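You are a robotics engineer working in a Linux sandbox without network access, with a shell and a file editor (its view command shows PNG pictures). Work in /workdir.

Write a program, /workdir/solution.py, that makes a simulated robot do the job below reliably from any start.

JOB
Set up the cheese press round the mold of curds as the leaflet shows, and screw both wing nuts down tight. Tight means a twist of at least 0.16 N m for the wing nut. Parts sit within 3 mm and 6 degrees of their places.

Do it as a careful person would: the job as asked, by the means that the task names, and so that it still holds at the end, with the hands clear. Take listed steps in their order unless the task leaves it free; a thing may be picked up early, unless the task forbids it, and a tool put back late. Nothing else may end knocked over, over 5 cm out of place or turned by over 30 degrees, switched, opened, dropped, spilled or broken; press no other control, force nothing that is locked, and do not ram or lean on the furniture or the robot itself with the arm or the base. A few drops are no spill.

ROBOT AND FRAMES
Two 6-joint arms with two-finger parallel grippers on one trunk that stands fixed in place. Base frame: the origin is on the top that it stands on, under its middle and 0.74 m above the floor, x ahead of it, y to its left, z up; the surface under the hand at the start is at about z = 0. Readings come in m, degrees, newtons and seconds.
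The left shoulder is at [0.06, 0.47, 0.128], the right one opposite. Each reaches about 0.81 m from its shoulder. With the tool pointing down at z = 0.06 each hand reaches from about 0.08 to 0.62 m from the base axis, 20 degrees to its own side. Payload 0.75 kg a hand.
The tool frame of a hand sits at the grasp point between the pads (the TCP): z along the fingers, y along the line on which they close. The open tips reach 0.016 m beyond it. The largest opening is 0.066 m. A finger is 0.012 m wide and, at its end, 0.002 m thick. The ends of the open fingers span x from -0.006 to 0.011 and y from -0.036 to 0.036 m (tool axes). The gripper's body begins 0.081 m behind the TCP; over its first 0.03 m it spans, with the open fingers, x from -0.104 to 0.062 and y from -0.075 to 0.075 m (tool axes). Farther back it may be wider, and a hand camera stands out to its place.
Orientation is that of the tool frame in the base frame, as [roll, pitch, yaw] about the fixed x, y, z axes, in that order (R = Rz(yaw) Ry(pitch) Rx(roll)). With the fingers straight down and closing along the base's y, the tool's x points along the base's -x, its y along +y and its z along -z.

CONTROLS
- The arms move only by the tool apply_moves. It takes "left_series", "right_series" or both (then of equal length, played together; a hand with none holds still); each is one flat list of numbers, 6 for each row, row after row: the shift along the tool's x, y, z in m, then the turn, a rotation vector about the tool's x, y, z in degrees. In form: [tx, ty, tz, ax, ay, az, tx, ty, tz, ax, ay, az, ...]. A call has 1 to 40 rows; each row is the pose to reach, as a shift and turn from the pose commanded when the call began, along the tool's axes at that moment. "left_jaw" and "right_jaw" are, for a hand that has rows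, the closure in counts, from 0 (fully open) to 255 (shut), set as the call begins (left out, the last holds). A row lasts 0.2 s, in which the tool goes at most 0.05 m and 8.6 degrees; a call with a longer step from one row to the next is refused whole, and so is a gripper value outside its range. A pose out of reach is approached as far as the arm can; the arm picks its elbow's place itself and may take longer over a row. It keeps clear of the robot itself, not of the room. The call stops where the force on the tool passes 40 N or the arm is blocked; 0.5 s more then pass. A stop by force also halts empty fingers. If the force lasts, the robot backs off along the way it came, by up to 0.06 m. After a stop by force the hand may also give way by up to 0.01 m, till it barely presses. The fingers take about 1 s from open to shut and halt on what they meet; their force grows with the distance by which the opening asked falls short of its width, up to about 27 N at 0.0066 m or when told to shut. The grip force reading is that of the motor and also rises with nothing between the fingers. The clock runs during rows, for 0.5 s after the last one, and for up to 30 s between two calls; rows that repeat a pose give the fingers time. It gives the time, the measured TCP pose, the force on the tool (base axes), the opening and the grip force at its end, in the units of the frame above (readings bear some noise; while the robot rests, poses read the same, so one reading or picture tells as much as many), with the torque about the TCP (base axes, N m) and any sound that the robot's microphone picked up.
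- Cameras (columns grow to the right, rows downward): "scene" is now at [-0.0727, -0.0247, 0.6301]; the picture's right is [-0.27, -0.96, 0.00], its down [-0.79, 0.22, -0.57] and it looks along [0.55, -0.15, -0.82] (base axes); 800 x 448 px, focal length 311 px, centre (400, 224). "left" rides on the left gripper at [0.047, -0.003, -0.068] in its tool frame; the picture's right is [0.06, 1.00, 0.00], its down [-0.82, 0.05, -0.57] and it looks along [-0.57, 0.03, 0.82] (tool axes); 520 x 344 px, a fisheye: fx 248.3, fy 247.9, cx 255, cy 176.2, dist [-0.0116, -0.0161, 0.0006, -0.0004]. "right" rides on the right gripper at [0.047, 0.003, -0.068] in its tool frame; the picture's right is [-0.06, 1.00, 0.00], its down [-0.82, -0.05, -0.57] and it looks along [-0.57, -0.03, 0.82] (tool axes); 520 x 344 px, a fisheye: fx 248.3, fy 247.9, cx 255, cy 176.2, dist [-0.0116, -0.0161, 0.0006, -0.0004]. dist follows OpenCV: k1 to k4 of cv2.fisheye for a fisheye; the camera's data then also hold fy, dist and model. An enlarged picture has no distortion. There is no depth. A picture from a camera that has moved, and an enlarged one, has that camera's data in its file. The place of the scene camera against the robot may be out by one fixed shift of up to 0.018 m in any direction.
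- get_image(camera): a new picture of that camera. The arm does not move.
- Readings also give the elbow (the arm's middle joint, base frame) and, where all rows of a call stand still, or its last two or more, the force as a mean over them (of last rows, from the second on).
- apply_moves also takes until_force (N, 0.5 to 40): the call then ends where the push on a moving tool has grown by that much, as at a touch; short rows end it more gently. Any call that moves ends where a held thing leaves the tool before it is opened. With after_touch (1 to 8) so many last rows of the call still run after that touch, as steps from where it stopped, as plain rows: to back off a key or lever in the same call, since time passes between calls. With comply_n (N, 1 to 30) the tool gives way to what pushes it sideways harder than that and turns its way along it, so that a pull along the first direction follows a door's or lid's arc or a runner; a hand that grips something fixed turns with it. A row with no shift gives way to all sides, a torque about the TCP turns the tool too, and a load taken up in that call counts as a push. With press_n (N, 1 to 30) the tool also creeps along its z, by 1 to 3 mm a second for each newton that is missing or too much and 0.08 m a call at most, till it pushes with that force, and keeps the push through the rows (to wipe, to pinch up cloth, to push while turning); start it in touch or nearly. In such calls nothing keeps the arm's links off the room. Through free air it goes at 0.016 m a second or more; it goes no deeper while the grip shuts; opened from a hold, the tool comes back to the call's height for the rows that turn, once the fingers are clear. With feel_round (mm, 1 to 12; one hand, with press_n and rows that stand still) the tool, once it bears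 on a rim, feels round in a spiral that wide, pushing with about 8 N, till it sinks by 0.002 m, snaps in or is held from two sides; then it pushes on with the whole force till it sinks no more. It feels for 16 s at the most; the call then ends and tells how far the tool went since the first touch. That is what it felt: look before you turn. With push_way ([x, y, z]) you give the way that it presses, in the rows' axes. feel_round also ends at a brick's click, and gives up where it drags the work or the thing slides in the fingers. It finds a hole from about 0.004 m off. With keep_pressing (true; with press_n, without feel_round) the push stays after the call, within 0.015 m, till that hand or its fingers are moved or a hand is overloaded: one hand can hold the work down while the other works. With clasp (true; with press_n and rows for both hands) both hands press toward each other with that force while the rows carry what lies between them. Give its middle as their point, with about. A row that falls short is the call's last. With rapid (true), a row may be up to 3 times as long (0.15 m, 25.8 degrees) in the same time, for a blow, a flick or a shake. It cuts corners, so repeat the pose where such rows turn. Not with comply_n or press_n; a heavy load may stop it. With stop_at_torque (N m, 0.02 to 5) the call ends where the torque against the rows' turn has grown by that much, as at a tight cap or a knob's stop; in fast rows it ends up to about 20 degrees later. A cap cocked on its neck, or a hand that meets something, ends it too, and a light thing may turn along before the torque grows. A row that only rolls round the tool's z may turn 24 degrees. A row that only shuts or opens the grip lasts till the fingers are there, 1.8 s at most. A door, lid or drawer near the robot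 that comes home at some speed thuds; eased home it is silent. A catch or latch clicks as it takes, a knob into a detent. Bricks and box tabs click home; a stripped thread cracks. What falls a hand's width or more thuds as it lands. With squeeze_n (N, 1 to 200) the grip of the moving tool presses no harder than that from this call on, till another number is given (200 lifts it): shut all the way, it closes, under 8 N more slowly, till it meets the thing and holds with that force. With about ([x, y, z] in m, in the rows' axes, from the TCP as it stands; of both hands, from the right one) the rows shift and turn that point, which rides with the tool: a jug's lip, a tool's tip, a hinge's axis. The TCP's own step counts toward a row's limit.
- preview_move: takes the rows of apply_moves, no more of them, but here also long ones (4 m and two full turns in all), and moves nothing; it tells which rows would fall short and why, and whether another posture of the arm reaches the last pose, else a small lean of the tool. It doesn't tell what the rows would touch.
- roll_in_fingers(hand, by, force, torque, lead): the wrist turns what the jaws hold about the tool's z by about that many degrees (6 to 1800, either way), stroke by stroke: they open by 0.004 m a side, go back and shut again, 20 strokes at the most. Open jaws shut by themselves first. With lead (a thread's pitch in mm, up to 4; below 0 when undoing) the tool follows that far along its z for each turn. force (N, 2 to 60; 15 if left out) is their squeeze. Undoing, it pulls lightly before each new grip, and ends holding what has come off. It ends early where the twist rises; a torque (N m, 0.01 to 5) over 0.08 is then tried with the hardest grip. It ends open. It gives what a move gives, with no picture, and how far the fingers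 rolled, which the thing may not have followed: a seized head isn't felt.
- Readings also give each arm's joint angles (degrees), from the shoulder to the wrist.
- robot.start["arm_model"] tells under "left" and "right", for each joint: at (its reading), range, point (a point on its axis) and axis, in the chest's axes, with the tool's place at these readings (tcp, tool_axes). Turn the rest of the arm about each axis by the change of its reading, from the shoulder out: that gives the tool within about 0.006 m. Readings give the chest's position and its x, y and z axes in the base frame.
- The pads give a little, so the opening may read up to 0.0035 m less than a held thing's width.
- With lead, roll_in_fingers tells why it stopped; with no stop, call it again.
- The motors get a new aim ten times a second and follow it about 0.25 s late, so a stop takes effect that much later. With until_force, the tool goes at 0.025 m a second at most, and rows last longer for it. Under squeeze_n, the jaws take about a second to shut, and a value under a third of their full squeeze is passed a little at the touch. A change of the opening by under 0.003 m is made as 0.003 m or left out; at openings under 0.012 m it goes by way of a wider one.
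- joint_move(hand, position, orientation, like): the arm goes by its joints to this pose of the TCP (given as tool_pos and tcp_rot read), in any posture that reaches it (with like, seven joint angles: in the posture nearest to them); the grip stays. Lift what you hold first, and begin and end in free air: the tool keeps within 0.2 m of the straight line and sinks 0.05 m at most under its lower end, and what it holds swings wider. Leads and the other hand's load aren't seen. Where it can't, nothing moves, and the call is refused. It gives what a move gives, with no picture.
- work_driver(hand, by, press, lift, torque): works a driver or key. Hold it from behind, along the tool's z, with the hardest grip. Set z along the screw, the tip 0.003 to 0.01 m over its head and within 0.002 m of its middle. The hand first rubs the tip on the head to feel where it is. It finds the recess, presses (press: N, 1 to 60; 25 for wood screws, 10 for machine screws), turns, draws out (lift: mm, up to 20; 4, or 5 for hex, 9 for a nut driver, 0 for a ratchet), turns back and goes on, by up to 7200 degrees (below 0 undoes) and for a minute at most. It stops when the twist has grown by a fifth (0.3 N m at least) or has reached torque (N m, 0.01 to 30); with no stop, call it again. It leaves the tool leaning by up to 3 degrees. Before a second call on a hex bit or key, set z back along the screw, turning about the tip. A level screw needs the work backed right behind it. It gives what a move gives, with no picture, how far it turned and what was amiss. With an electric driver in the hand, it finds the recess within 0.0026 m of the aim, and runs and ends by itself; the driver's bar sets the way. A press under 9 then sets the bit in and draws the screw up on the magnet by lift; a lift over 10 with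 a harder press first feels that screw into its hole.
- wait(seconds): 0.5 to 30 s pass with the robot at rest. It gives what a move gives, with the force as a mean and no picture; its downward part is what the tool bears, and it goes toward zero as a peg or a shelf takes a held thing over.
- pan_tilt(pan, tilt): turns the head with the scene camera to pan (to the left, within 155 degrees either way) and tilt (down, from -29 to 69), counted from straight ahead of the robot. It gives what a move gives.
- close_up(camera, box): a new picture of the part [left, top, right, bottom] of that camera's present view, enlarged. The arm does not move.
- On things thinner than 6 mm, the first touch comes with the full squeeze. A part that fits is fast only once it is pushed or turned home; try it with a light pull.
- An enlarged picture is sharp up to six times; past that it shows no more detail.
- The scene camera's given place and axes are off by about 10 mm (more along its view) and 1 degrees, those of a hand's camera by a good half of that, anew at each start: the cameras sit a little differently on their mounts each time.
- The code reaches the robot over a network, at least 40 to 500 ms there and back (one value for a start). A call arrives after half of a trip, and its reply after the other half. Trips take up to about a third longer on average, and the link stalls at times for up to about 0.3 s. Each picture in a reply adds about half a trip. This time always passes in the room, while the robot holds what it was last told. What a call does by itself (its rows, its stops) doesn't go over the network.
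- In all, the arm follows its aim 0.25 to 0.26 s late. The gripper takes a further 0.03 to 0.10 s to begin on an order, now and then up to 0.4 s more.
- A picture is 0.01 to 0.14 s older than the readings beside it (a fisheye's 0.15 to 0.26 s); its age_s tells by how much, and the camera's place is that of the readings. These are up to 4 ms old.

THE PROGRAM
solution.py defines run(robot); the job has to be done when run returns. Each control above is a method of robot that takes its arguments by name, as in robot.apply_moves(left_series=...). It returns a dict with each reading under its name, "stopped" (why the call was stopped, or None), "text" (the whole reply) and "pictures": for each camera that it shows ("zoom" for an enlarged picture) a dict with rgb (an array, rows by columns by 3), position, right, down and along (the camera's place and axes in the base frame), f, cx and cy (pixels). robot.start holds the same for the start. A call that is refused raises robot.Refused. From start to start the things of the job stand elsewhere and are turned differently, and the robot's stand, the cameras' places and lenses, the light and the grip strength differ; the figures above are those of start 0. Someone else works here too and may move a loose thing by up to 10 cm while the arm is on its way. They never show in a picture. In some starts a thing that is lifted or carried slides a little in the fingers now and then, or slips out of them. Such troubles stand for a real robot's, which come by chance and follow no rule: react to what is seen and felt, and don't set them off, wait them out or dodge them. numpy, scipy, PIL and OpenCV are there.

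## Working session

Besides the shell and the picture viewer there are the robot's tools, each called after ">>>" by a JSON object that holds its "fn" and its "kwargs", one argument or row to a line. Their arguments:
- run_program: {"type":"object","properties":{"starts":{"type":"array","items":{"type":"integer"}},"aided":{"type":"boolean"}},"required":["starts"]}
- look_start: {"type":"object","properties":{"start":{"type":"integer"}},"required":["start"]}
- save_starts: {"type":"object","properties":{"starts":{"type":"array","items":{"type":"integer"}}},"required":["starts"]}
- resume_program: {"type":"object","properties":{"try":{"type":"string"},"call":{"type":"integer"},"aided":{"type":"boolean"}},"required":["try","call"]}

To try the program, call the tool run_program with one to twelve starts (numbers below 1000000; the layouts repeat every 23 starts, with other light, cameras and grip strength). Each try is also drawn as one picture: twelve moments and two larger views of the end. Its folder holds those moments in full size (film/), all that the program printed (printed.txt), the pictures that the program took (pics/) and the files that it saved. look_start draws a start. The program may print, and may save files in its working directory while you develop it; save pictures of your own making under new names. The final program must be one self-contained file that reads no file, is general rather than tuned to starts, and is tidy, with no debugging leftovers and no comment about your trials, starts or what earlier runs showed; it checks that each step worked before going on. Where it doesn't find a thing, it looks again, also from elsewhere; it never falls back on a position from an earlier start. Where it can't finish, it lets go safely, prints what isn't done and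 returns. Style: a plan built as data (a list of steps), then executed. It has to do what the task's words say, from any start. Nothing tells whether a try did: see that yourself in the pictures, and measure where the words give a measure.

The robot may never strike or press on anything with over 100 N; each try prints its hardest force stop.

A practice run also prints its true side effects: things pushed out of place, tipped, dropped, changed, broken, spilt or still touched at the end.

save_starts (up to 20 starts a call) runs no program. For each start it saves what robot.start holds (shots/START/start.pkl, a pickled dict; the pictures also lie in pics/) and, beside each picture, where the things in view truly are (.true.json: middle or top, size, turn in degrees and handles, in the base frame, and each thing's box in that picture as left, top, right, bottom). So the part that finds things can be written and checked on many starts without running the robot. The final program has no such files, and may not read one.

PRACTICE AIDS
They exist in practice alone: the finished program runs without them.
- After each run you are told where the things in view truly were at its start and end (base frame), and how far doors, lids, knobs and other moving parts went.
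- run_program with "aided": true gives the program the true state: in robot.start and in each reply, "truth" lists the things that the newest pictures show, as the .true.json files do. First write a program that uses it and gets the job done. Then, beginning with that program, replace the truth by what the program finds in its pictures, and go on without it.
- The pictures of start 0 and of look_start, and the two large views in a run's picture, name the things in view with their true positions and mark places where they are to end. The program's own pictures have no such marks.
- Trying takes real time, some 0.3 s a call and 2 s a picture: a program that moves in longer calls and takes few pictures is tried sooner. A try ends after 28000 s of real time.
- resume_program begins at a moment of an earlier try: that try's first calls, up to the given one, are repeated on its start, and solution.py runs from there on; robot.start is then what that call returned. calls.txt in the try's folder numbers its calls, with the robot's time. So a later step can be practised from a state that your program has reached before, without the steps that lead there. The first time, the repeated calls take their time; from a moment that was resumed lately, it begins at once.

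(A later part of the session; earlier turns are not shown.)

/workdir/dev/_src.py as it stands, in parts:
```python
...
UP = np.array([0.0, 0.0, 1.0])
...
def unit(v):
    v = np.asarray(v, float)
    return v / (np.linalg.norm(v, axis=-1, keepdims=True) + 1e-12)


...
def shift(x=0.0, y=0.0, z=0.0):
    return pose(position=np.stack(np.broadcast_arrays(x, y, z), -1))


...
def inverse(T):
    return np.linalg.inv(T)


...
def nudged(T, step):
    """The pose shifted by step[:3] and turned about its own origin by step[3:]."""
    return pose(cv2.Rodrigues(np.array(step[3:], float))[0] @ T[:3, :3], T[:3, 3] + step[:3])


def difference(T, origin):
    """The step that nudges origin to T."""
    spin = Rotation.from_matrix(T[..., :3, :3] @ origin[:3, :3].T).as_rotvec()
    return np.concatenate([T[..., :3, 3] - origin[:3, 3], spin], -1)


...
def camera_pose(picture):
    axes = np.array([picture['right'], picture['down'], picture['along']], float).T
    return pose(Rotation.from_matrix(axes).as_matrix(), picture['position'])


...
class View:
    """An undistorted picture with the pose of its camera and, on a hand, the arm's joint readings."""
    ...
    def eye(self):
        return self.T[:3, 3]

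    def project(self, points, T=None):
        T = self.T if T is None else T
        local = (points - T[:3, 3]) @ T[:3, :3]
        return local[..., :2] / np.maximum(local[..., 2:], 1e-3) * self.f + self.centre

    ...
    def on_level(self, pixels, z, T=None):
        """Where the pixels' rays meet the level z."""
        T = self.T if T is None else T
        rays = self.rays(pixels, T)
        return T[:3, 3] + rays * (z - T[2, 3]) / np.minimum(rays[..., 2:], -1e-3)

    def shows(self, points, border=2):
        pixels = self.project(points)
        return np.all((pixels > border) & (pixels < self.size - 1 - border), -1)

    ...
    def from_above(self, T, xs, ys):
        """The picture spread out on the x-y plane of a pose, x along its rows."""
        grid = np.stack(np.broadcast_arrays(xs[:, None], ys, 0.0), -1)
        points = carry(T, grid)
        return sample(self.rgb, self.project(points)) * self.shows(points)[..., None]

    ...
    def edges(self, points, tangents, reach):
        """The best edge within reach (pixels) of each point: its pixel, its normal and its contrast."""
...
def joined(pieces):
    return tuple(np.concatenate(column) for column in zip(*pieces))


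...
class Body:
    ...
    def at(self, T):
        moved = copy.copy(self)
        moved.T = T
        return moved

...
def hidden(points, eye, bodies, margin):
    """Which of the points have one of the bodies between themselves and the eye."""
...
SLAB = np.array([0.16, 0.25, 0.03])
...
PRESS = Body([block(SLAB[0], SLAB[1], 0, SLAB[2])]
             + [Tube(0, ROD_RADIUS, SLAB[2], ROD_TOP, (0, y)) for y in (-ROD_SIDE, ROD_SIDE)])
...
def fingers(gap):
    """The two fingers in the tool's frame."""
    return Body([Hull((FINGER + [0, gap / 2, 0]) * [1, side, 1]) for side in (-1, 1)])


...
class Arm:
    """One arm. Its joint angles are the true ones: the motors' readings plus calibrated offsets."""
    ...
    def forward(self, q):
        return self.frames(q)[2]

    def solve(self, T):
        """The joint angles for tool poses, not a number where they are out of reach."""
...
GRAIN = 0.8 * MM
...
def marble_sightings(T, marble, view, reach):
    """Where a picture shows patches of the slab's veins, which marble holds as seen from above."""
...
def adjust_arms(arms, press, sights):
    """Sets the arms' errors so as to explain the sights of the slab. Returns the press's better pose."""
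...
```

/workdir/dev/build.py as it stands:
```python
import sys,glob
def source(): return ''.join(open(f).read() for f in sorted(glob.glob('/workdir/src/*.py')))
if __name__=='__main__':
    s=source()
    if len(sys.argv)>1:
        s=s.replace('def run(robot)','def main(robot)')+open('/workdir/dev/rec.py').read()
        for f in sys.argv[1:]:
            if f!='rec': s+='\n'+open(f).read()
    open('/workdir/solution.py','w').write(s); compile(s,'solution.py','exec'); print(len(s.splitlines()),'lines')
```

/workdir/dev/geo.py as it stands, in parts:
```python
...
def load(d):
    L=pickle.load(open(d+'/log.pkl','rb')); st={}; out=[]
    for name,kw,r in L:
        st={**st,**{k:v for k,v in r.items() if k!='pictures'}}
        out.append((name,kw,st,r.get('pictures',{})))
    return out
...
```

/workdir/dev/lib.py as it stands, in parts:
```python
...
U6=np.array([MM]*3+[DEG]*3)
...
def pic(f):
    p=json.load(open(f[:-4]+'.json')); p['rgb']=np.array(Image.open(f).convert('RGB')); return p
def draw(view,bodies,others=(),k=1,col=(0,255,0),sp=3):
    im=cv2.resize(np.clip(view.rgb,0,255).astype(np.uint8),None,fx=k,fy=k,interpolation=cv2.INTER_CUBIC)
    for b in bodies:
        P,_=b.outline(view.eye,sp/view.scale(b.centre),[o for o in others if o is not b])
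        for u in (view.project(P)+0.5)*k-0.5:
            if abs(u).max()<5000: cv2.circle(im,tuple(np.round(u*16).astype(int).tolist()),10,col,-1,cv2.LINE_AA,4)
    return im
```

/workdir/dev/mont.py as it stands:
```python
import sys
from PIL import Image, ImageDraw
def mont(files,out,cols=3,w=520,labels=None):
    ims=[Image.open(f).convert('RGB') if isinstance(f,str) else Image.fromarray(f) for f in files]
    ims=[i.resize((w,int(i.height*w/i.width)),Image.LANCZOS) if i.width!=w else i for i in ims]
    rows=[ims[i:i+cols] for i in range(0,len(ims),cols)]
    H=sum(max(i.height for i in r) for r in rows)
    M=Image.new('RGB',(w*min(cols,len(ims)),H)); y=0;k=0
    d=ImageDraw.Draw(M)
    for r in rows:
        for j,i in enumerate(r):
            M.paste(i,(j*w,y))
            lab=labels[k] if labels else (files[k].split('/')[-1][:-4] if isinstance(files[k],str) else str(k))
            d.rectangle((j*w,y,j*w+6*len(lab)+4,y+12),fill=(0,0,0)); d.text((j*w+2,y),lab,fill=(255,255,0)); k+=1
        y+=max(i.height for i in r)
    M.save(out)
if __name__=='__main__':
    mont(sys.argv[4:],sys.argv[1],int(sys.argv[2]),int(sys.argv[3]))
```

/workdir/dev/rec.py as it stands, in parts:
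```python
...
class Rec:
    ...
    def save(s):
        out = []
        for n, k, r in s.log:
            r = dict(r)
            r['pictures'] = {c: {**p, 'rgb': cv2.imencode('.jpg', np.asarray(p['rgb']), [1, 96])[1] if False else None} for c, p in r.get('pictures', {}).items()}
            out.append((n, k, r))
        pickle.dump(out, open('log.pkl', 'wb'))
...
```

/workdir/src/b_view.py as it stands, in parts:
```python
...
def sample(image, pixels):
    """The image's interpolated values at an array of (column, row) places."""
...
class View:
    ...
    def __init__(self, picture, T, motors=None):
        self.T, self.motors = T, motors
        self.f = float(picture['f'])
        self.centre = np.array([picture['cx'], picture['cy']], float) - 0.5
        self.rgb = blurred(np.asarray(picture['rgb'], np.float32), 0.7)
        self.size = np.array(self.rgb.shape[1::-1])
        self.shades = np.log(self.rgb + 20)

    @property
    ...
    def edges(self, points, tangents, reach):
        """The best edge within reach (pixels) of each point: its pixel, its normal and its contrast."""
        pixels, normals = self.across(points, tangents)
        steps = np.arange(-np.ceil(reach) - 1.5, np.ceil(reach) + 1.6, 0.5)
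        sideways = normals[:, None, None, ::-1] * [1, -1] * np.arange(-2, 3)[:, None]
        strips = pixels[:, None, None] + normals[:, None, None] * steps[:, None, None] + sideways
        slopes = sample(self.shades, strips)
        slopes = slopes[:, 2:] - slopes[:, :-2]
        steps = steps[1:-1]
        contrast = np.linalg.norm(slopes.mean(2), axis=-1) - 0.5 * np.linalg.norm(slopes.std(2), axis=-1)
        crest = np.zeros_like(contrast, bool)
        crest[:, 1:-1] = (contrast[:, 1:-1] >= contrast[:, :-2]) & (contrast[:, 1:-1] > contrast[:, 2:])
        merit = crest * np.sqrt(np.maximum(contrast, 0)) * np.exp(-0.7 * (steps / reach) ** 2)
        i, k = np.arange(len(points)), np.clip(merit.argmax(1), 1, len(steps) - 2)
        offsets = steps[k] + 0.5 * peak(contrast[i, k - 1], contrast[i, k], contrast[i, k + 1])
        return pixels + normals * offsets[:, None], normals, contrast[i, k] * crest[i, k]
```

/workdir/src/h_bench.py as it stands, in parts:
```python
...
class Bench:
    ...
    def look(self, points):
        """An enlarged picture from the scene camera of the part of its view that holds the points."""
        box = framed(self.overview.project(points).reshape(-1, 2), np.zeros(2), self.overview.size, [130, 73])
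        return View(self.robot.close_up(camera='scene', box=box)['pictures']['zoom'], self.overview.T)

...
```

>>> {"fn": "run_program", "kwargs": {
  "starts": [0,4],
  "aided": true
}}

```text
start 0: the program ran to its end; ended at 101 s after 62 calls; force stops 0; side effects: none; picture: runs/008_start0/film.png
truly, at the start (base frame, m): drip pan middle [0.174, 0.251, 0.02], turned -39.0 degrees; cheese mold middle [0.464, 0.299, 0.053], turned -140.0 degrees; follower disc middle [0.444, -0.352, 0.026], turned -7.0 degrees; pusher block middle [0.336, -0.332, 0.035], turned 160.0 degrees; cross bar middle [0.433, -0.45, 0.02], turned -177.0 degrees; thrust collar middle [0.19, -0.469, 0.011], turned 99.0 degrees; thrust collar middle [0.292, -0.275, 0.017], turned -153.0 degrees; wing nut middle [0.168, -0.239, 0.009], turned -91.0 degrees; wing nut middle [0.191, -0.34, 0.009], turned 61.0 degrees; blue cutting board middle [0.349, 0.299, 0.005], turned -87.0 degrees; blue peg board middle [0.363, -0.337, 0.009], turned -88.0 degrees
truly, at the end (base frame, m): drip pan middle [0.174, 0.251, 0.02], turned -39.0 degrees; cheese mold middle [0.464, 0.299, 0.053], turned -140.0 degrees; follower disc middle [0.444, -0.352, 0.026], turned -7.0 degrees; pusher block middle [0.336, -0.332, 0.035], turned 160.0 degrees; cross bar middle [0.433, -0.45, 0.02], turned -177.0 degrees; thrust collar middle [0.19, -0.469, 0.011], turned 99.0 degrees; thrust collar middle [0.292, -0.275, 0.017], turned -153.0 degrees; wing nut middle [0.168, -0.239, 0.009], turned -91.0 degrees; wing nut middle [0.191, -0.34, 0.009], turned 61.0 degrees; blue peg board middle [0.363, -0.337, 0.009], turned -88.0 degrees; blue cutting board middle [0.349, 0.299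, 0.005], turned -87.0 degrees
.43   -4.9   107.47   13.7    49.59 -122.87] [-0.08  0.38 -1.03  0.35 -0.33 -0.23]
left [ -76.68    5.05  100.09   21.75   48.29 -107.98] [ 0.04  1.6  -1.39  0.06  0.1   0.06]
left [-80.08  33.37  43.94  20.35  95.54 -12.64] [-0.79 -2.36 -0.03 -0.19 -0.17 -0.08]
left [-57.84  40.19  33.1  -14.66  99.11   3.7 ] [ 0.89  0.42  0.31  0.15 -0.18  0.07]
left [-80.47   9.86  93.09  34.59  55.19  13.88] [-0.19 -0.39 -0.71  0.03  0.01  0.11]
left [-70.49  -8.61 118.29  10.32  33.96  77.38] [-0.98 -0.1  -1.    0.06 -0.2  -0.05]
left [-51.79  26.81  55.1  -16.82  80.42 140.35] [ 0.66  0.46  0.19  0.09 -0.01 -0.13]
right [ 36.95  31.54  62.45  35.18  94.08 135.05] [-1.42  1.58 -4.63 -1.9   1.18 -1.04]
right [ 74.09  32.25  41.33 -21.25 106.22 119.76] [-1.62  0.4  -1.5  -0.   -0.16 -0.55]
right [ 82.41  -3.47 109.59 -33.17  57.87  73.19] [-3.74 -3.34 -2.35  0.03 -0.04  0.04]
right [ 24.86  36.32  60.99  42.54 104.49  61.81] [ 0.95  2.47 -0.1  -0.62  0.13  0.24]
right [ 37.41  -4.47  96.13  25.09  76.34 -41.43] [-1.71 -0.45  0.21 -0.19 -0.09  0.19]
right [ 92.03  -8.88 129.05 -59.28  55.78 -67.68] [ 0.11 -2.03 -0.91  0.39  0.11  0.05]
right [ 89.75  -5.79 121.47 -53.97  50.05 -77.31] [-0.16 -1.24 -0.47  0.2  -0.06  0.06]
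right [  28.77   19.55   71.8    29.02   95.05 -109.22] [-0.24  0.02  0.27 -0.05 -0.25  0.09]
right [  51.98  -27.85  138.91   28.88   26.01 -145.18] [-0.62 -0.09 -0.96  0.18 -0.12  0.34]
cpu 13.058019759
press [302.15 -49.21   0.  ] -0.02757730621366095
left [-0.27  0.47 -0.08  1.47  1.07 -1.63] [-2.26  2.04  9.71 -0.1   0.04 -0.06]
right [ 0.17  0.7  -0.49 -0.76  0.58  1.97] [-0.84 -2.6  -1.43 -0.18 -0.35 -0.11]
left [ 0.84 -0.28  0.15  0.02 -0.29  0.17] 4.9
left [ 0.07  0.57 -0.08  0.31 -0.13  0.03] 4.1
left [-0.37  0.6  -0.12  0.14 -0.06  0.05] 3.6
left [ 0.14 -0.67  1.03  0.18 -0.18 -0.03] 6.5
left [ 0.37  0.19 -0.05  0.25  0.02  0.03] 3.1
left [-0.84 -0.88 -0.2  -0.08  0.18 -0.03] 5.6
left [-0.2   0.6   0.33  0.27 -0.07 -0.02] 3.8
left [-0.02  0.2   0.4   0.13  0.06  0.08] 2.4
left [-0.14 -0.78 -0.09 -0.07 -0.07  0.13] 4.1
right [-0.14 -0.48 -0.57 -0.09  0.01 -0.04] 3.8
right [-0.03  0.03  0.77 -0.09  0.07 -0.04] 3.5
right [-0.18  0.12 -0.18 -0.26 -0.1   0.01] 3.7
right [-0.75  0.05  0.18  0.19  0.1   0.04] 4.4
right [ 0.24  0.26  0.05 -0.03  0.15 -0.07] 2.9
right [ 0.07  0.06  0.18 -0.25 -0.09  0.07] 3.8
right [ 0.03  0.34  0.11 -0.14  0.02 -0.01] 2.4
right [-0.62  0.32  0.3   0.07  0.2  -0.06] 3.9
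right [ 0.94 -0.68  0.19 -0.16  0.15 -0.28] 7.8

start 4: the program ran to its end; ended at 129 s after 66 calls; force stops 0; side effects: none; picture: runs/008_start4/film.png
truly, at the start (base frame, m): drip pan middle [0.183, 0.321, 0.021], turned 6.0 degrees; cheese mold middle [0.473, 0.351, 0.053], turned 65.0 degrees; follower disc middle [0.358, -0.229, 0.026], turned 158.0 degrees; pusher block middle [0.396, -0.43, 0.035], turned 18.0 degrees; cross bar middle [0.455, -0.305, 0.02], turned -90.0 degrees; thrust collar middle [0.251, -0.257, 0.017], turned 81.0 degrees; thrust collar middle [0.17, -0.269, 0.007], turned 28.0 degrees; wing nut middle [0.223, -0.354, 0.019], turned -161.0 degrees; wing nut middle [0.249, -0.44, 0.019], turned -141.0 degrees; cheese press base middle [0.305, 0.0, 0.095], turned -90.0 degrees; blue peg board middle [0.355, -0.305, 0.009], turned -90.0 degrees; cheese press leaflet middle [0.645, 0.0, 0.133], turned -90.0 degrees; blue cutting board middle [0.32, 0.346, 0.005], turned -100.0 degrees
truly, at the end (base frame, m): drip pan middle [0.183, 0.321, 0.021], turned 6.0 degrees; cheese mold middle [0.473, 0.351, 0.053], turned 65.0 degrees; follower disc middle [0.358, -0.229, 0.026], turned 158.0 degrees; pusher block middle [0.396, -0.43, 0.035], turned 18.0 degrees; cross bar middle [0.455, -0.305, 0.02], turned -90.0 degrees; thrust collar middle [0.251, -0.257, 0.017], turned 81.0 degrees; thrust collar middle [0.17, -0.269, 0.007], turned 28.0 degrees; wing nut middle [0.223, -0.354, 0.019], turned -161.0 degrees; wing nut middle [0.249, -0.44, 0.019], turned -141.0 degrees; blue cutting board middle [0.32, 0.346, 0.005], turned -100.0 degrees; blue peg board middle [0.355, -0.305, 0.009], turned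 -90.0 degrees
 -0.47 -0.14]
left [-32.71  39.5   49.39 -47.05 100.28 -79.97] [ 3.61  3.4  -1.31 -0.43 -0.12 -0.72]
left [-80.29  37.58  41.43  28.08  99.76 -52.77] [-0.25 -1.38  0.48  0.18 -0.07  0.23]
left [-40.83  33.57  46.95 -32.59 103.49 -15.88] [-0.63 -0.64  0.38  0.15 -0.21 -0.08]
left [-78.57   1.08 104.55  35.07  51.93  13.86] [-2.29 -0.71 -0.94  0.11 -0.36  0.18]
left [-85.38   2.18 106.35  35.95  61.77 104.26] [-1.54  0.27 -1.   -0.03 -0.36  0.1 ]
left [-42.4   34.4   50.76 -17.37  99.94 136.18] [-0.66 -0.86  0.88  0.12 -0.28 -0.1 ]
left [-77.51  39.07  33.83  17.22  97.4  148.3 ] [-1.18  0.3   0.32 -0.14 -0.14 -0.03]
right [ 41.03  42.9   42.4   36.1   98.78 143.49] [12.18 -2.75 -6.66 -1.43  3.82 -2.12]
right [ 79.29  31.12  47.91 -21.57  99.16 139.65] [ 7.93 -4.93  7.69  1.74 -0.15 -0.89]
right [ 77.6   14.44  78.82 -26.16  76.98 103.74] [-3.5  -1.98 -2.27  0.62  0.07  0.02]
right [ 29.67  45.27  44.74  45.21 106.42  70.65] [ 0.24 -0.02 -1.11 -0.1  -0.37 -0.24]
right [52.98 17.13 66.4  10.85 82.29 -5.18] [ 1.27 -2.2  -0.56  0.36  0.37  0.02]
right [ 77.01 -13.02 115.94 -32.78  42.16 -18.55] [ 0.44 -2.28 -1.27  0.54  0.32  0.09]
right [ 90.53   0.52 118.22 -58.71  55.4  -69.99] [ 0.85 -0.77  0.26  0.32  0.26 -0.06]
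right [ 86.19   1.71 112.56 -51.2   51.94 -91.7 ] [ 0.57 -0.41 -0.17  0.1   0.23 -0.03]
right [  33.9    27.33   59.4    29.62   96.56 -102.45] [ 0.59 -0.48 -1.19  0.16  0.14  0.13]
cpu 13.070373699
press [299.67   0.45   0.  ] -0.17039696122811113
left [-0.36  0.24  0.34  0.94  0.99  0.93] [ 3.19  1.43  5.13 -0.83  0.31  0.25]
right [-0.8   0.14 -0.15  1.7   1.33  4.1 ] [ 4.08  0.46  5.05 -0.29 -0.29 -0.01]
left [-0.4   0.18  0.33  0.26  0.25  0.01] 4.0
left [-0.1  -0.    0.13  0.26  0.19  0.04] 2.9
left [-0.21 -0.05 -0.38 -0.08  0.06  0.16] 2.5
left [ 0.06  0.   -0.02  0.19  0.17  0.05] 2.4
left [-0.43 -0.31 -0.14 -0.04  0.19  0.08] 2.8
left [-0.01  0.19  0.26  0.15  0.19  0.01] 2.4
left [-0.2  -0.41  0.21  0.17  0.23 -0.03] 3.8
left [-0.39 -0.14  0.11 -0.07  0.26  0.11] 2.6
left [ 0.57  0.22 -0.    0.24  0.11  0.06] 3.4
right [ 0.15 -0.26  0.22 -0.18 -0.13 -0.13] 3.9
right [-0.3  -0.29 -0.43 -0.29 -0.04 -0.02] 3.7
right [-0.02  0.12  0.29 -0.34 -0.16 -0.05] 3.6
right [ 0.1  -0.08  0.57 -0.15 -0.04 -0.11] 3.5
right [-0.04  0.39  0.07 -0.16 -0.31 -0.08] 3.5
right [ 0.26  0.02  0.19 -0.29 -0.23  0.04] 4.4
right [ 0.08 -0.29 -0.21 -0.28 -0.18  0.03] 4.4
right [ 0.26 -0.03  0.35 -0.13 -0.18  0.01] 2.7
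right [ 0.26  0.01  0.32 -0.13 -0.12 -0.09] 2.8
```

```bash
cd /workdir; ls runs/008_start4/pics | head -20; cat > dev/t7.py <<'EOF'
from lib import *
d=sys.argv[1]
c=pickle.load(open(d+'/cal.pkl','rb'))
f=sorted(glob.glob(d+'/pics/*zoom.png'))[0]
v=View(pic(f),c['scene']); print(v.f)
Image.fromarray(draw(v,[PRESS.at(c['press'])],k=2.4,sp=8,col=(255,0,0))).save('pics/m.png')
EOF
python3 dev/t7.py runs/008_start4
```

```text
000_left.json
000_left.png
000_right.json
000_right.png
000_scene.json
000_scene.png
006_scene.json
006_scene.png
007_zoom.json
007_zoom.png
011_zoom.json
011_zoom.png
014_zoom.json
014_zoom.png
019_zoom.json
019_zoom.png
023_zoom.json
023_zoom.png
026_zoom.json
026_zoom.png
1357.9
```

View /workdir/pics/m.png

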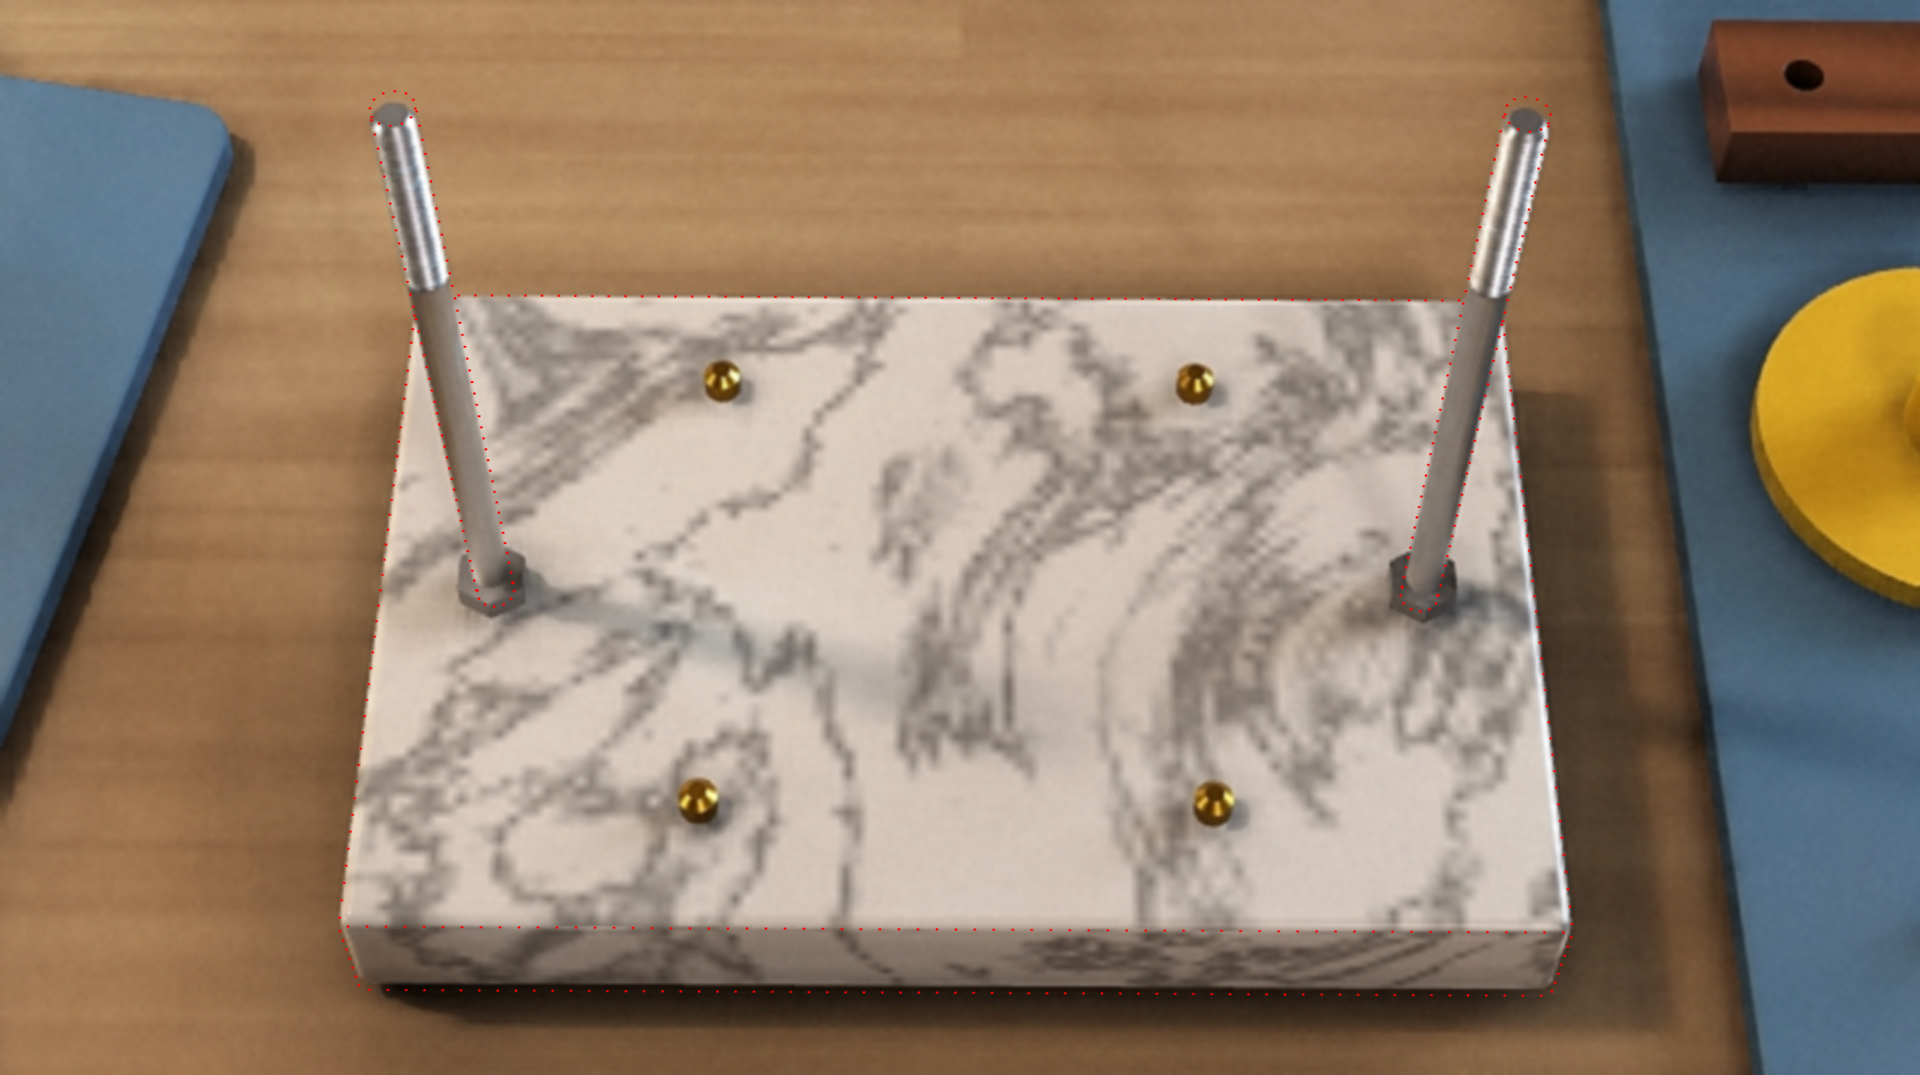

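```bash
cd /workdir; python3 - <<'EOF'
s=open('src/b_view.py').read()
s=s.replace("        self.shades = np.log(self.rgb + 20)\n","")
s=s.replace("""        slopes = sample(self.shades, strips)
        slopes = slopes[:, 2:] - slopes[:, :-2]
""","""        shades = sample(self.rgb, strips)
        slopes = (shades[:, 2:] - shades[:, :-2]) / (shades.mean((1, 2, 3), keepdims=True) + 30)
""")
open('src/b_view.py','w').write(s)
EOF
grep -h -o '"name": "cheese press base"[^}]*' shots/*/pics/*scene.true.json | head -3
python3 dev/mont.py pics/m.png 4 480 $(ls runs/008_start4/pics/*zoom.png | sed -n '2,19p' | head -12)
```

```text
"name": "cheese press base", "centre": [0.305, -0.05, 0.095], "size": [0.25, 0.16, 0.191], "yaw": -90.0, "tilt": 0, "foot_top_z": [0.0, 0.191], "box": [366, 170, 474, 247]
"name": "cheese press base", "centre": [0.305, 0.0, 0.095], "size": [0.25, 0.16, 0.191], "yaw": -90.0, "tilt": 0, "foot_top_z": [0.0, 0.191], "box": [347, 160, 491, 269]
"name": "cheese press base", "centre": [0.305, -0.05, 0.095], "size": [0.25, 0.16, 0.191], "yaw": -90.0, "tilt": 0, "foot_top_z": [0.0, 0.191], "box": [295, 184, 440, 304]
```

View /workdir/pics/m.png

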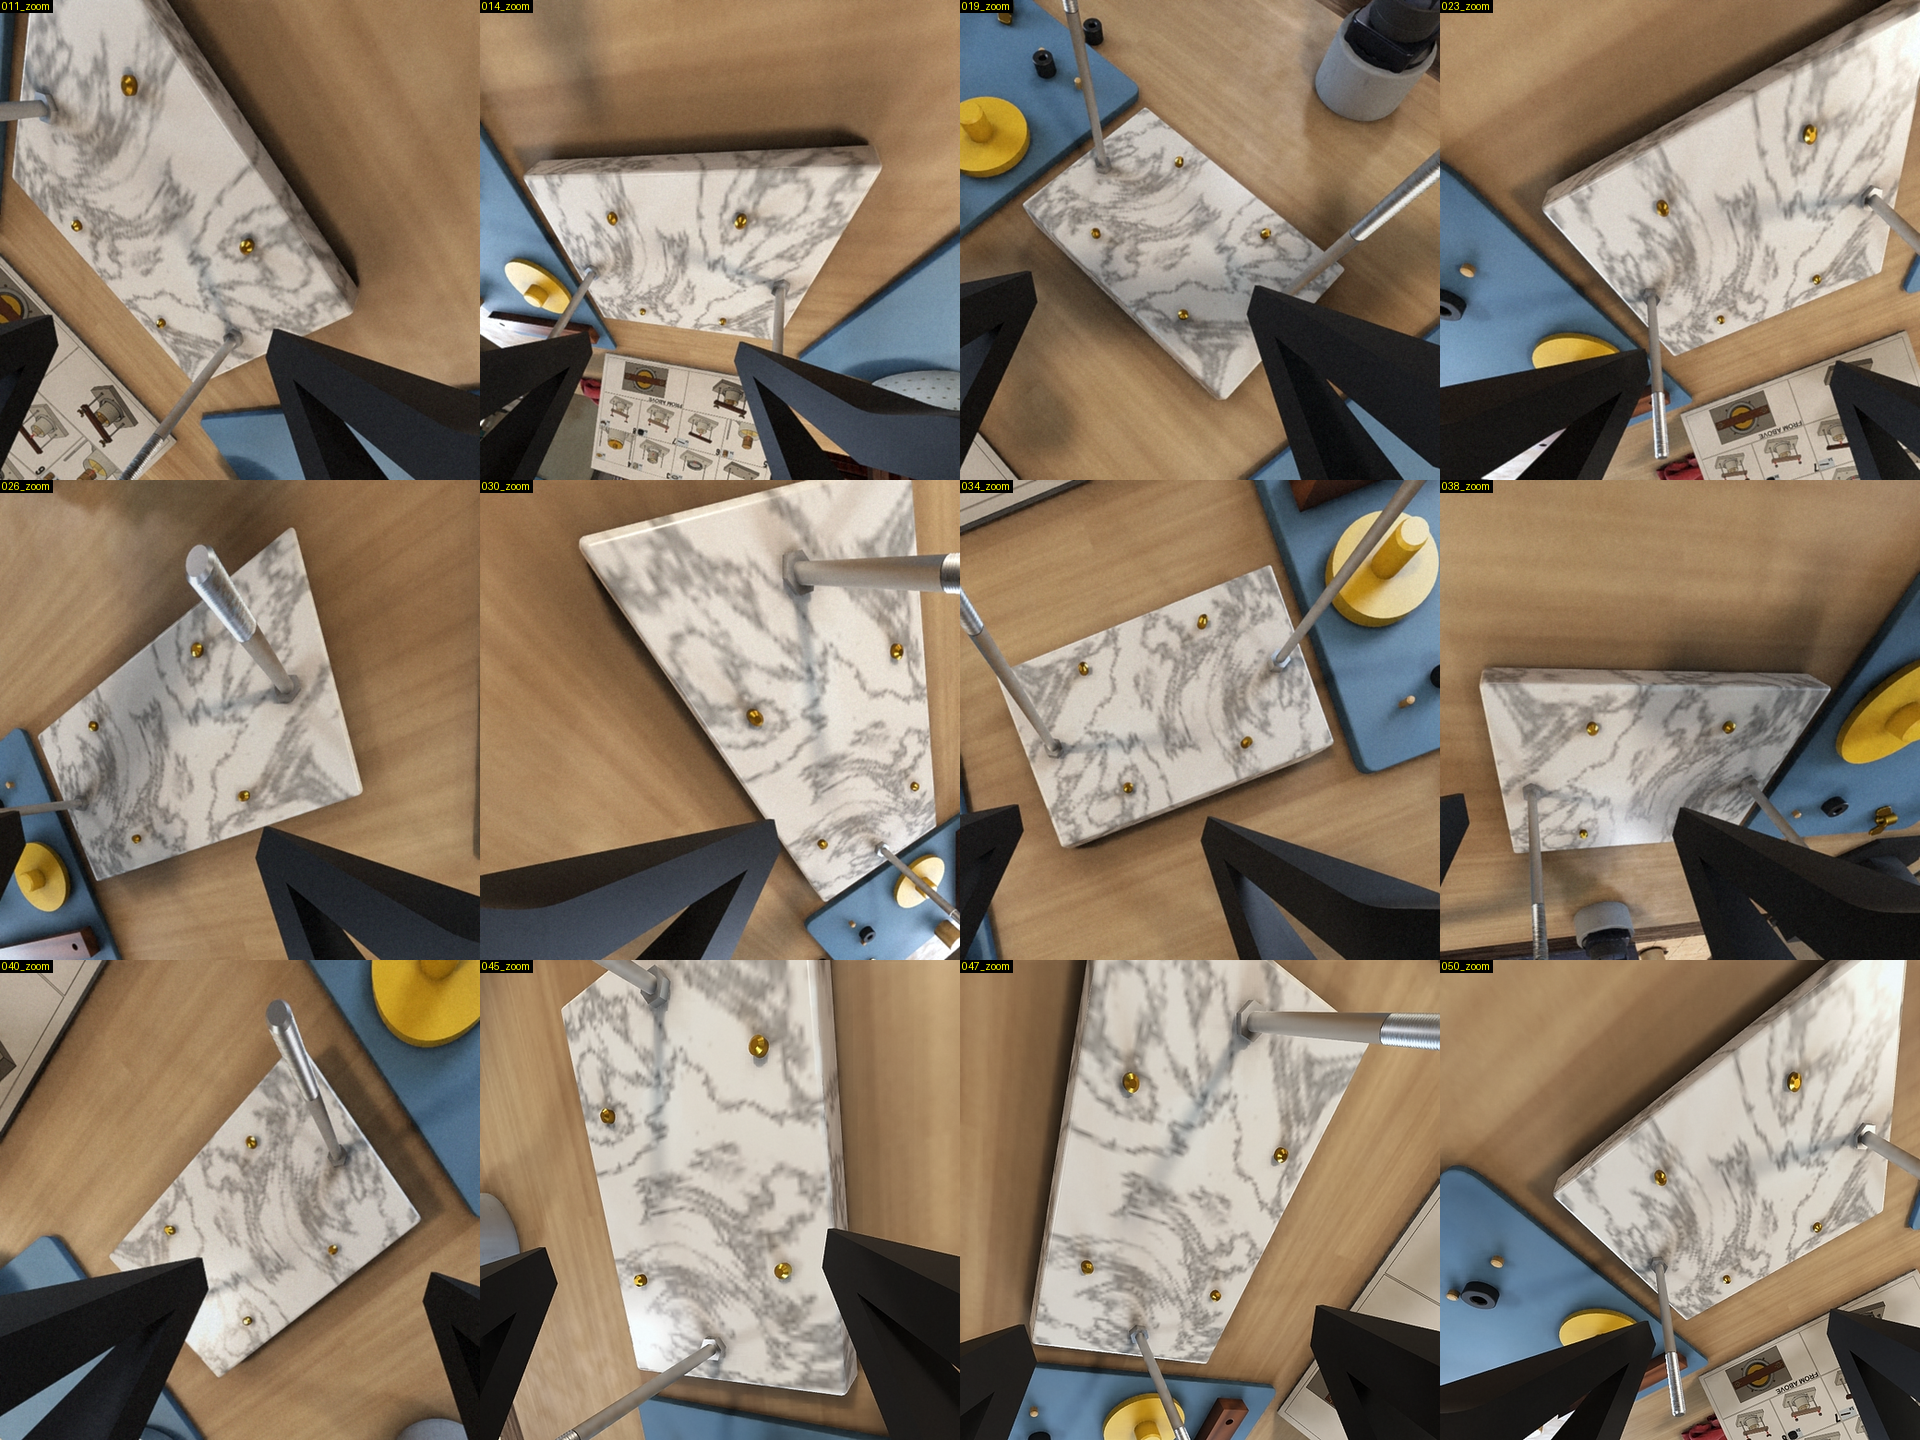

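```bash
cd /workdir; cat > dev/t8.py <<'EOF'
from lib import *
d=sys.argv[1]
c=pickle.load(open(d+'/cal.pkl','rb')); L=pickle.load(open(d+'/log.pkl','rb'))
class R0: start=L[0][2]
arms={s:Arm(R0,s) for s in('left','right')}
for a,(o,m,g) in zip(arms.values(),c['arms']): a.offsets,a.mount=o,m
fs=sorted(glob.glob(d+'/pics/*zoom.png')); cams=[k['camera'] for n,k,r in L if n=='close_up']
P=c['press']; Pi=inverse(P)
S=View(pic(fs[0]),Pi@c['scene'])
V=[]
for f,cam in zip(fs,cams):
    if cam!='scene':
        a=arms[cam];p=pic(f);m=a.solve(camera_pose(p)@inverse(a.given_mount)); v=View(p,Pi@a.forward(m+a.offsets)@a.mount,m); v.arm=a; V.append(v)
names='L W bev depth rodx side rad top rtop'.split()
g0=np.array([0.08,0.125,0.0015,0.024,0,0.1,0.004,0.160,0.003]); gs=np.array([1e-6,1e-6,1e-3,3e-3,1e-3,1e-3,1e-3,3e-3,1e-3])
def model(g,eye):
    L_,W,b,dep,rx,sd,r,top,rt=g; h=0.03; E=[]
    for ax,(half,oth) in enumerate(((L_,W),(W,L_))):
        for s in(-1,1):
            def ln(off,z):
                p=np.zeros((24,3));p[:,ax]=s*off;p[:,1-ax]=np.linspace(-1,1,24)*((0.125,0.08)[ax]-0.008);p[:,2]=z;t=np.zeros((24,3));t[:,1-ax]=1;return p,t
            v=np.array([s*eye0[ax]-(0.08,0.125)[ax],eye0[2]-h]); v/=np.linalg.norm(v)
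            if v[0]<-0.02:
                n=np.array([v[1],-v[0]]); E.append(ln(half-b+b*n[0],h-b+b*n[1]))
            elif v[0]>0.1:
                n=np.array([v[1],-v[0]]); E.append(ln(half-b+b*n[0],h-dep+b+b*n[1]))
    for s in(-1,1):
        a=np.array([rx,s*sd,h]); v=unit((eye0-[0,s*.1,0])*[1,1,0]); u=np.cross(UP,v)
        for q in(-1,1):
            E.append((a+q*u*r+np.linspace(0.015,0.11,25)[:,None]*UP,np.tile(UP,(25,1))))
        an=np.linspace(-0.8,0.8,7)[:,None]
        E.append((a+top*UP+rt*(-v*np.cos(an)+u*np.sin(an)),u*np.cos(an)+v*np.sin(an)))
    return joined(E)
x=np.zeros(6*(len(V)+1)+len(g0)); A=[S]+V; T0=[v.T for v in A]
for it,reach in enumerate([3,2,1.5,1]):
    for i,v in enumerate(A): v.T=nudged(T0[i],x[6*i:6*i+6])
    g=g0+x[-len(g0):]
    xs, ys = (np.arange(-count, count + 1) * GRAIN for count in (SLAB[:2] / 2 / GRAIN).astype(int) - 3)
    marble=S.from_above(shift(z=0.03),xs,ys).mean(-1)
    M=[None]+[marble_sightings(np.eye(4),marble,v,0.002)[0] for v in V]
    M=[None]+[(S.project(m[1]),m[2]) for m in M[1:]]
    O=[]
    for v in A:
        eye0=v.eye.copy(); p,t=model(g,eye0); ok=v.shows(p,8)&((p-v.eye)@v.T[:3,2]>0.03)
        if v is not S: ok&=~hidden(p,v.eye,[fingers(0.066).at(v.T@inverse(v.arm.mount))],0.003)
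        px,n,con=v.edges(p,t,reach+0.5); ok&=con>0.05; O.append((eye0,ok,px,n))
    def res(x,sep=False):
        global eye0
        g=g0+x[-len(g0):]; r=[x[-len(g0):]/gs]; Ts=nudged(T0[0],x[:6])
        for i,v in enumerate(A):
            T=nudged(T0[i],x[6*i:6*i+6]); eye0,ok,px,n=O[i]
            r.append(((v.project(model(g,eye0)[0],T)-px)*n).sum(1)[ok]/0.5)
            if i: r.append((v.project(S.on_level(M[i][0],0.03,Ts),T)-M[i][1]).ravel()/0.3)
        return np.concatenate(r)
    r=least_squares(res,x,loss='cauchy',f_scale=1.5,x_scale=1e-3,max_nfev=8); x=r.x
    print(dict(zip(names,((g0+x[-len(g0):])*1e3).round(2))),np.median(abs(r.fun)),x[:6]/U6)
sights=[]
for i,v in enumerate(A):
    v.T=nudged(T0[i],x[6*i:6*i+6])
    if i: sights.append((v.arm,v.motors,v.T,np.diag(1/U6/np.array([.3]*3+[.08]*3))))
for dz in (0,0.002,0.004):
    Pn=adjust_arms(list(arms.values()),P@shift(z=dz),sights)
    D=np.array([difference(a.forward(m+a.offsets)@a.mount@inverse(c_),Pn)/U6 for a,m,c_,w in sights]); print(dz,Pn[:3,3]*1e3,D.std(0),D[:9].mean(0),D[9:].mean(0))
pickle.dump([v.T for v in A],open(d+'/ba.pkl','wb'))
EOF
python3 dev/t8.py runs/008_start4 & python3 dev/t8.py runs/008_start0; wait
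```

```text
{'L': np.float64(80.0), 'W': np.float64(125.0), 'bev': np.float64(3.03), 'depth': np.float64(29.76), 'rodx': np.float64(-0.04), 'side': np.float64(99.88), 'rad': np.float64(3.84), 'top': np.float64(157.75), 'rtop': np.float64(3.04)} 0.3715562229589072 [ 1.92 -0.99 -2.17  0.07  0.1   0.03]
{'L': np.float64(80.0), 'W': np.float64(125.0), 'bev': np.float64(3.01), 'depth': np.float64(29.82), 'rodx': np.float64(0.09), 'side': np.float64(99.96), 'rad': np.float64(3.85), 'top': np.float64(157.61), 'rtop': np.float64(3.02)} 0.24066708663575298 [ 2.01 -1.   -1.97  0.06  0.11  0.06]
{'L': np.float64(80.0), 'W': np.float64(125.0), 'bev': np.float64(3.02), 'depth': np.float64(29.83), 'rodx': np.float64(0.11), 'side': np.float64(99.97), 'rad': np.float64(3.85), 'top': np.float64(157.57), 'rtop': np.float64(3.06)} 0.2269835887743682 [ 2.09 -1.05 -1.93  0.06  0.12  0.06]
{'L': np.float64(80.0), 'W': np.float64(125.0), 'bev': np.float64(3.02), 'depth': np.float64(29.83), 'rodx': np.float64(0.11), 'side': np.float64(99.97), 'rad': np.float64(3.85), 'top': np.float64(157.56), 'rtop': np.float64(3.07)} 0.22701953074149966 [ 2.1  -1.04 -1.94  0.06  0.12  0.06]
0 [300.8    0.63   0.  ] [0.35 0.33 0.35 0.15 0.1  0.09] [ 0.04 -0.17  0.16  0.09  0.08  0.06] [ 0.    0.17  0.13 -0.17 -0.1  -0.05]
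0.002 [299.81   0.67   2.  ] [0.29 0.25 0.35 0.08 0.1  0.04] [ 0.   -0.1   0.08  0.03  0.06  0.03] [-0.01  0.1   0.02 -0.09 -0.12 -0.03]
0.004 [298.95   0.73   4.  ] [0.32 0.23 0.38 0.07 0.09 0.04] [-0.   -0.   -0.03 -0.03  0.03 -0.  ] [-0.03  0.   -0.14 -0.02 -0.14  0.  ]
{'L': np.float64(80.0), 'W': np.float64(125.0), 'bev': np.float64(1.88), 'depth': np.float64(26.44), 'rodx': np.float64(0.16), 'side': np.float64(100.13), 'rad': np.float64(3.82), 'top': np.float64(159.52), 'rtop': np.float64(2.15)} 0.70116675148635 [ 0.12 -0.   -0.53  0.    0.03  0.01]
{'L': np.float64(80.0), 'W': np.float64(125.0), 'bev': np.float64(2.66), 'depth': np.float64(30.02), 'rodx': np.float64(-0.03), 'side': np.float64(99.99), 'rad': np.float64(3.84), 'top': np.float64(159.67), 'rtop': np.float64(1.47)} 0.43719624924430417 [ 0.68 -0.15 -1.53  0.01  0.04  0.  ]
{'L': np.float64(80.0), 'W': np.float64(125.0), 'bev': np.float64(2.92), 'depth': np.float64(29.94), 'rodx': np.float64(-0.0), 'side': np.float64(99.94), 'rad': np.float64(3.84), 'top': np.float64(160.06), 'rtop': np.float64(0.97)} 0.3156733570354048 [ 1.96 -0.49 -1.14  0.03  0.15  0.02]
{'L': np.float64(80.0), 'W': np.float64(125.0), 'bev': np.float64(2.91), 'depth': np.float64(29.93), 'rodx': np.float64(-0.0), 'side': np.float64(99.94), 'rad': np.float64(3.85), 'top': np.float64(160.17), 'rtop': np.float64(0.86)} 0.30560370747997334 [ 1.94 -0.46 -1.12  0.03  0.15  0.02]
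0 [302.62 -49.13   0.  ] [0.54 0.59 0.38 0.13 0.1  0.11] [-0.07 -0.3   0.1   0.08 -0.05  0.04] [ 0.01  0.11  0.2  -0.09  0.01 -0.05]
0.002 [301.82 -49.27   2.  ] [0.37 0.52 0.4  0.08 0.1  0.09] [-0.01 -0.16  0.05  0.04 -0.06  0.02] [ 0.01  0.08  0.13 -0.02 -0.02 -0.03]
0.004 [301.03 -49.4    4.  ] [0.32 0.48 0.45 0.06 0.09 0.09] [ 0.04 -0.01  0.    0.   -0.06  0.  ] [ 0.    0.03  0.01  0.05 -0.05 -0.  ]
```

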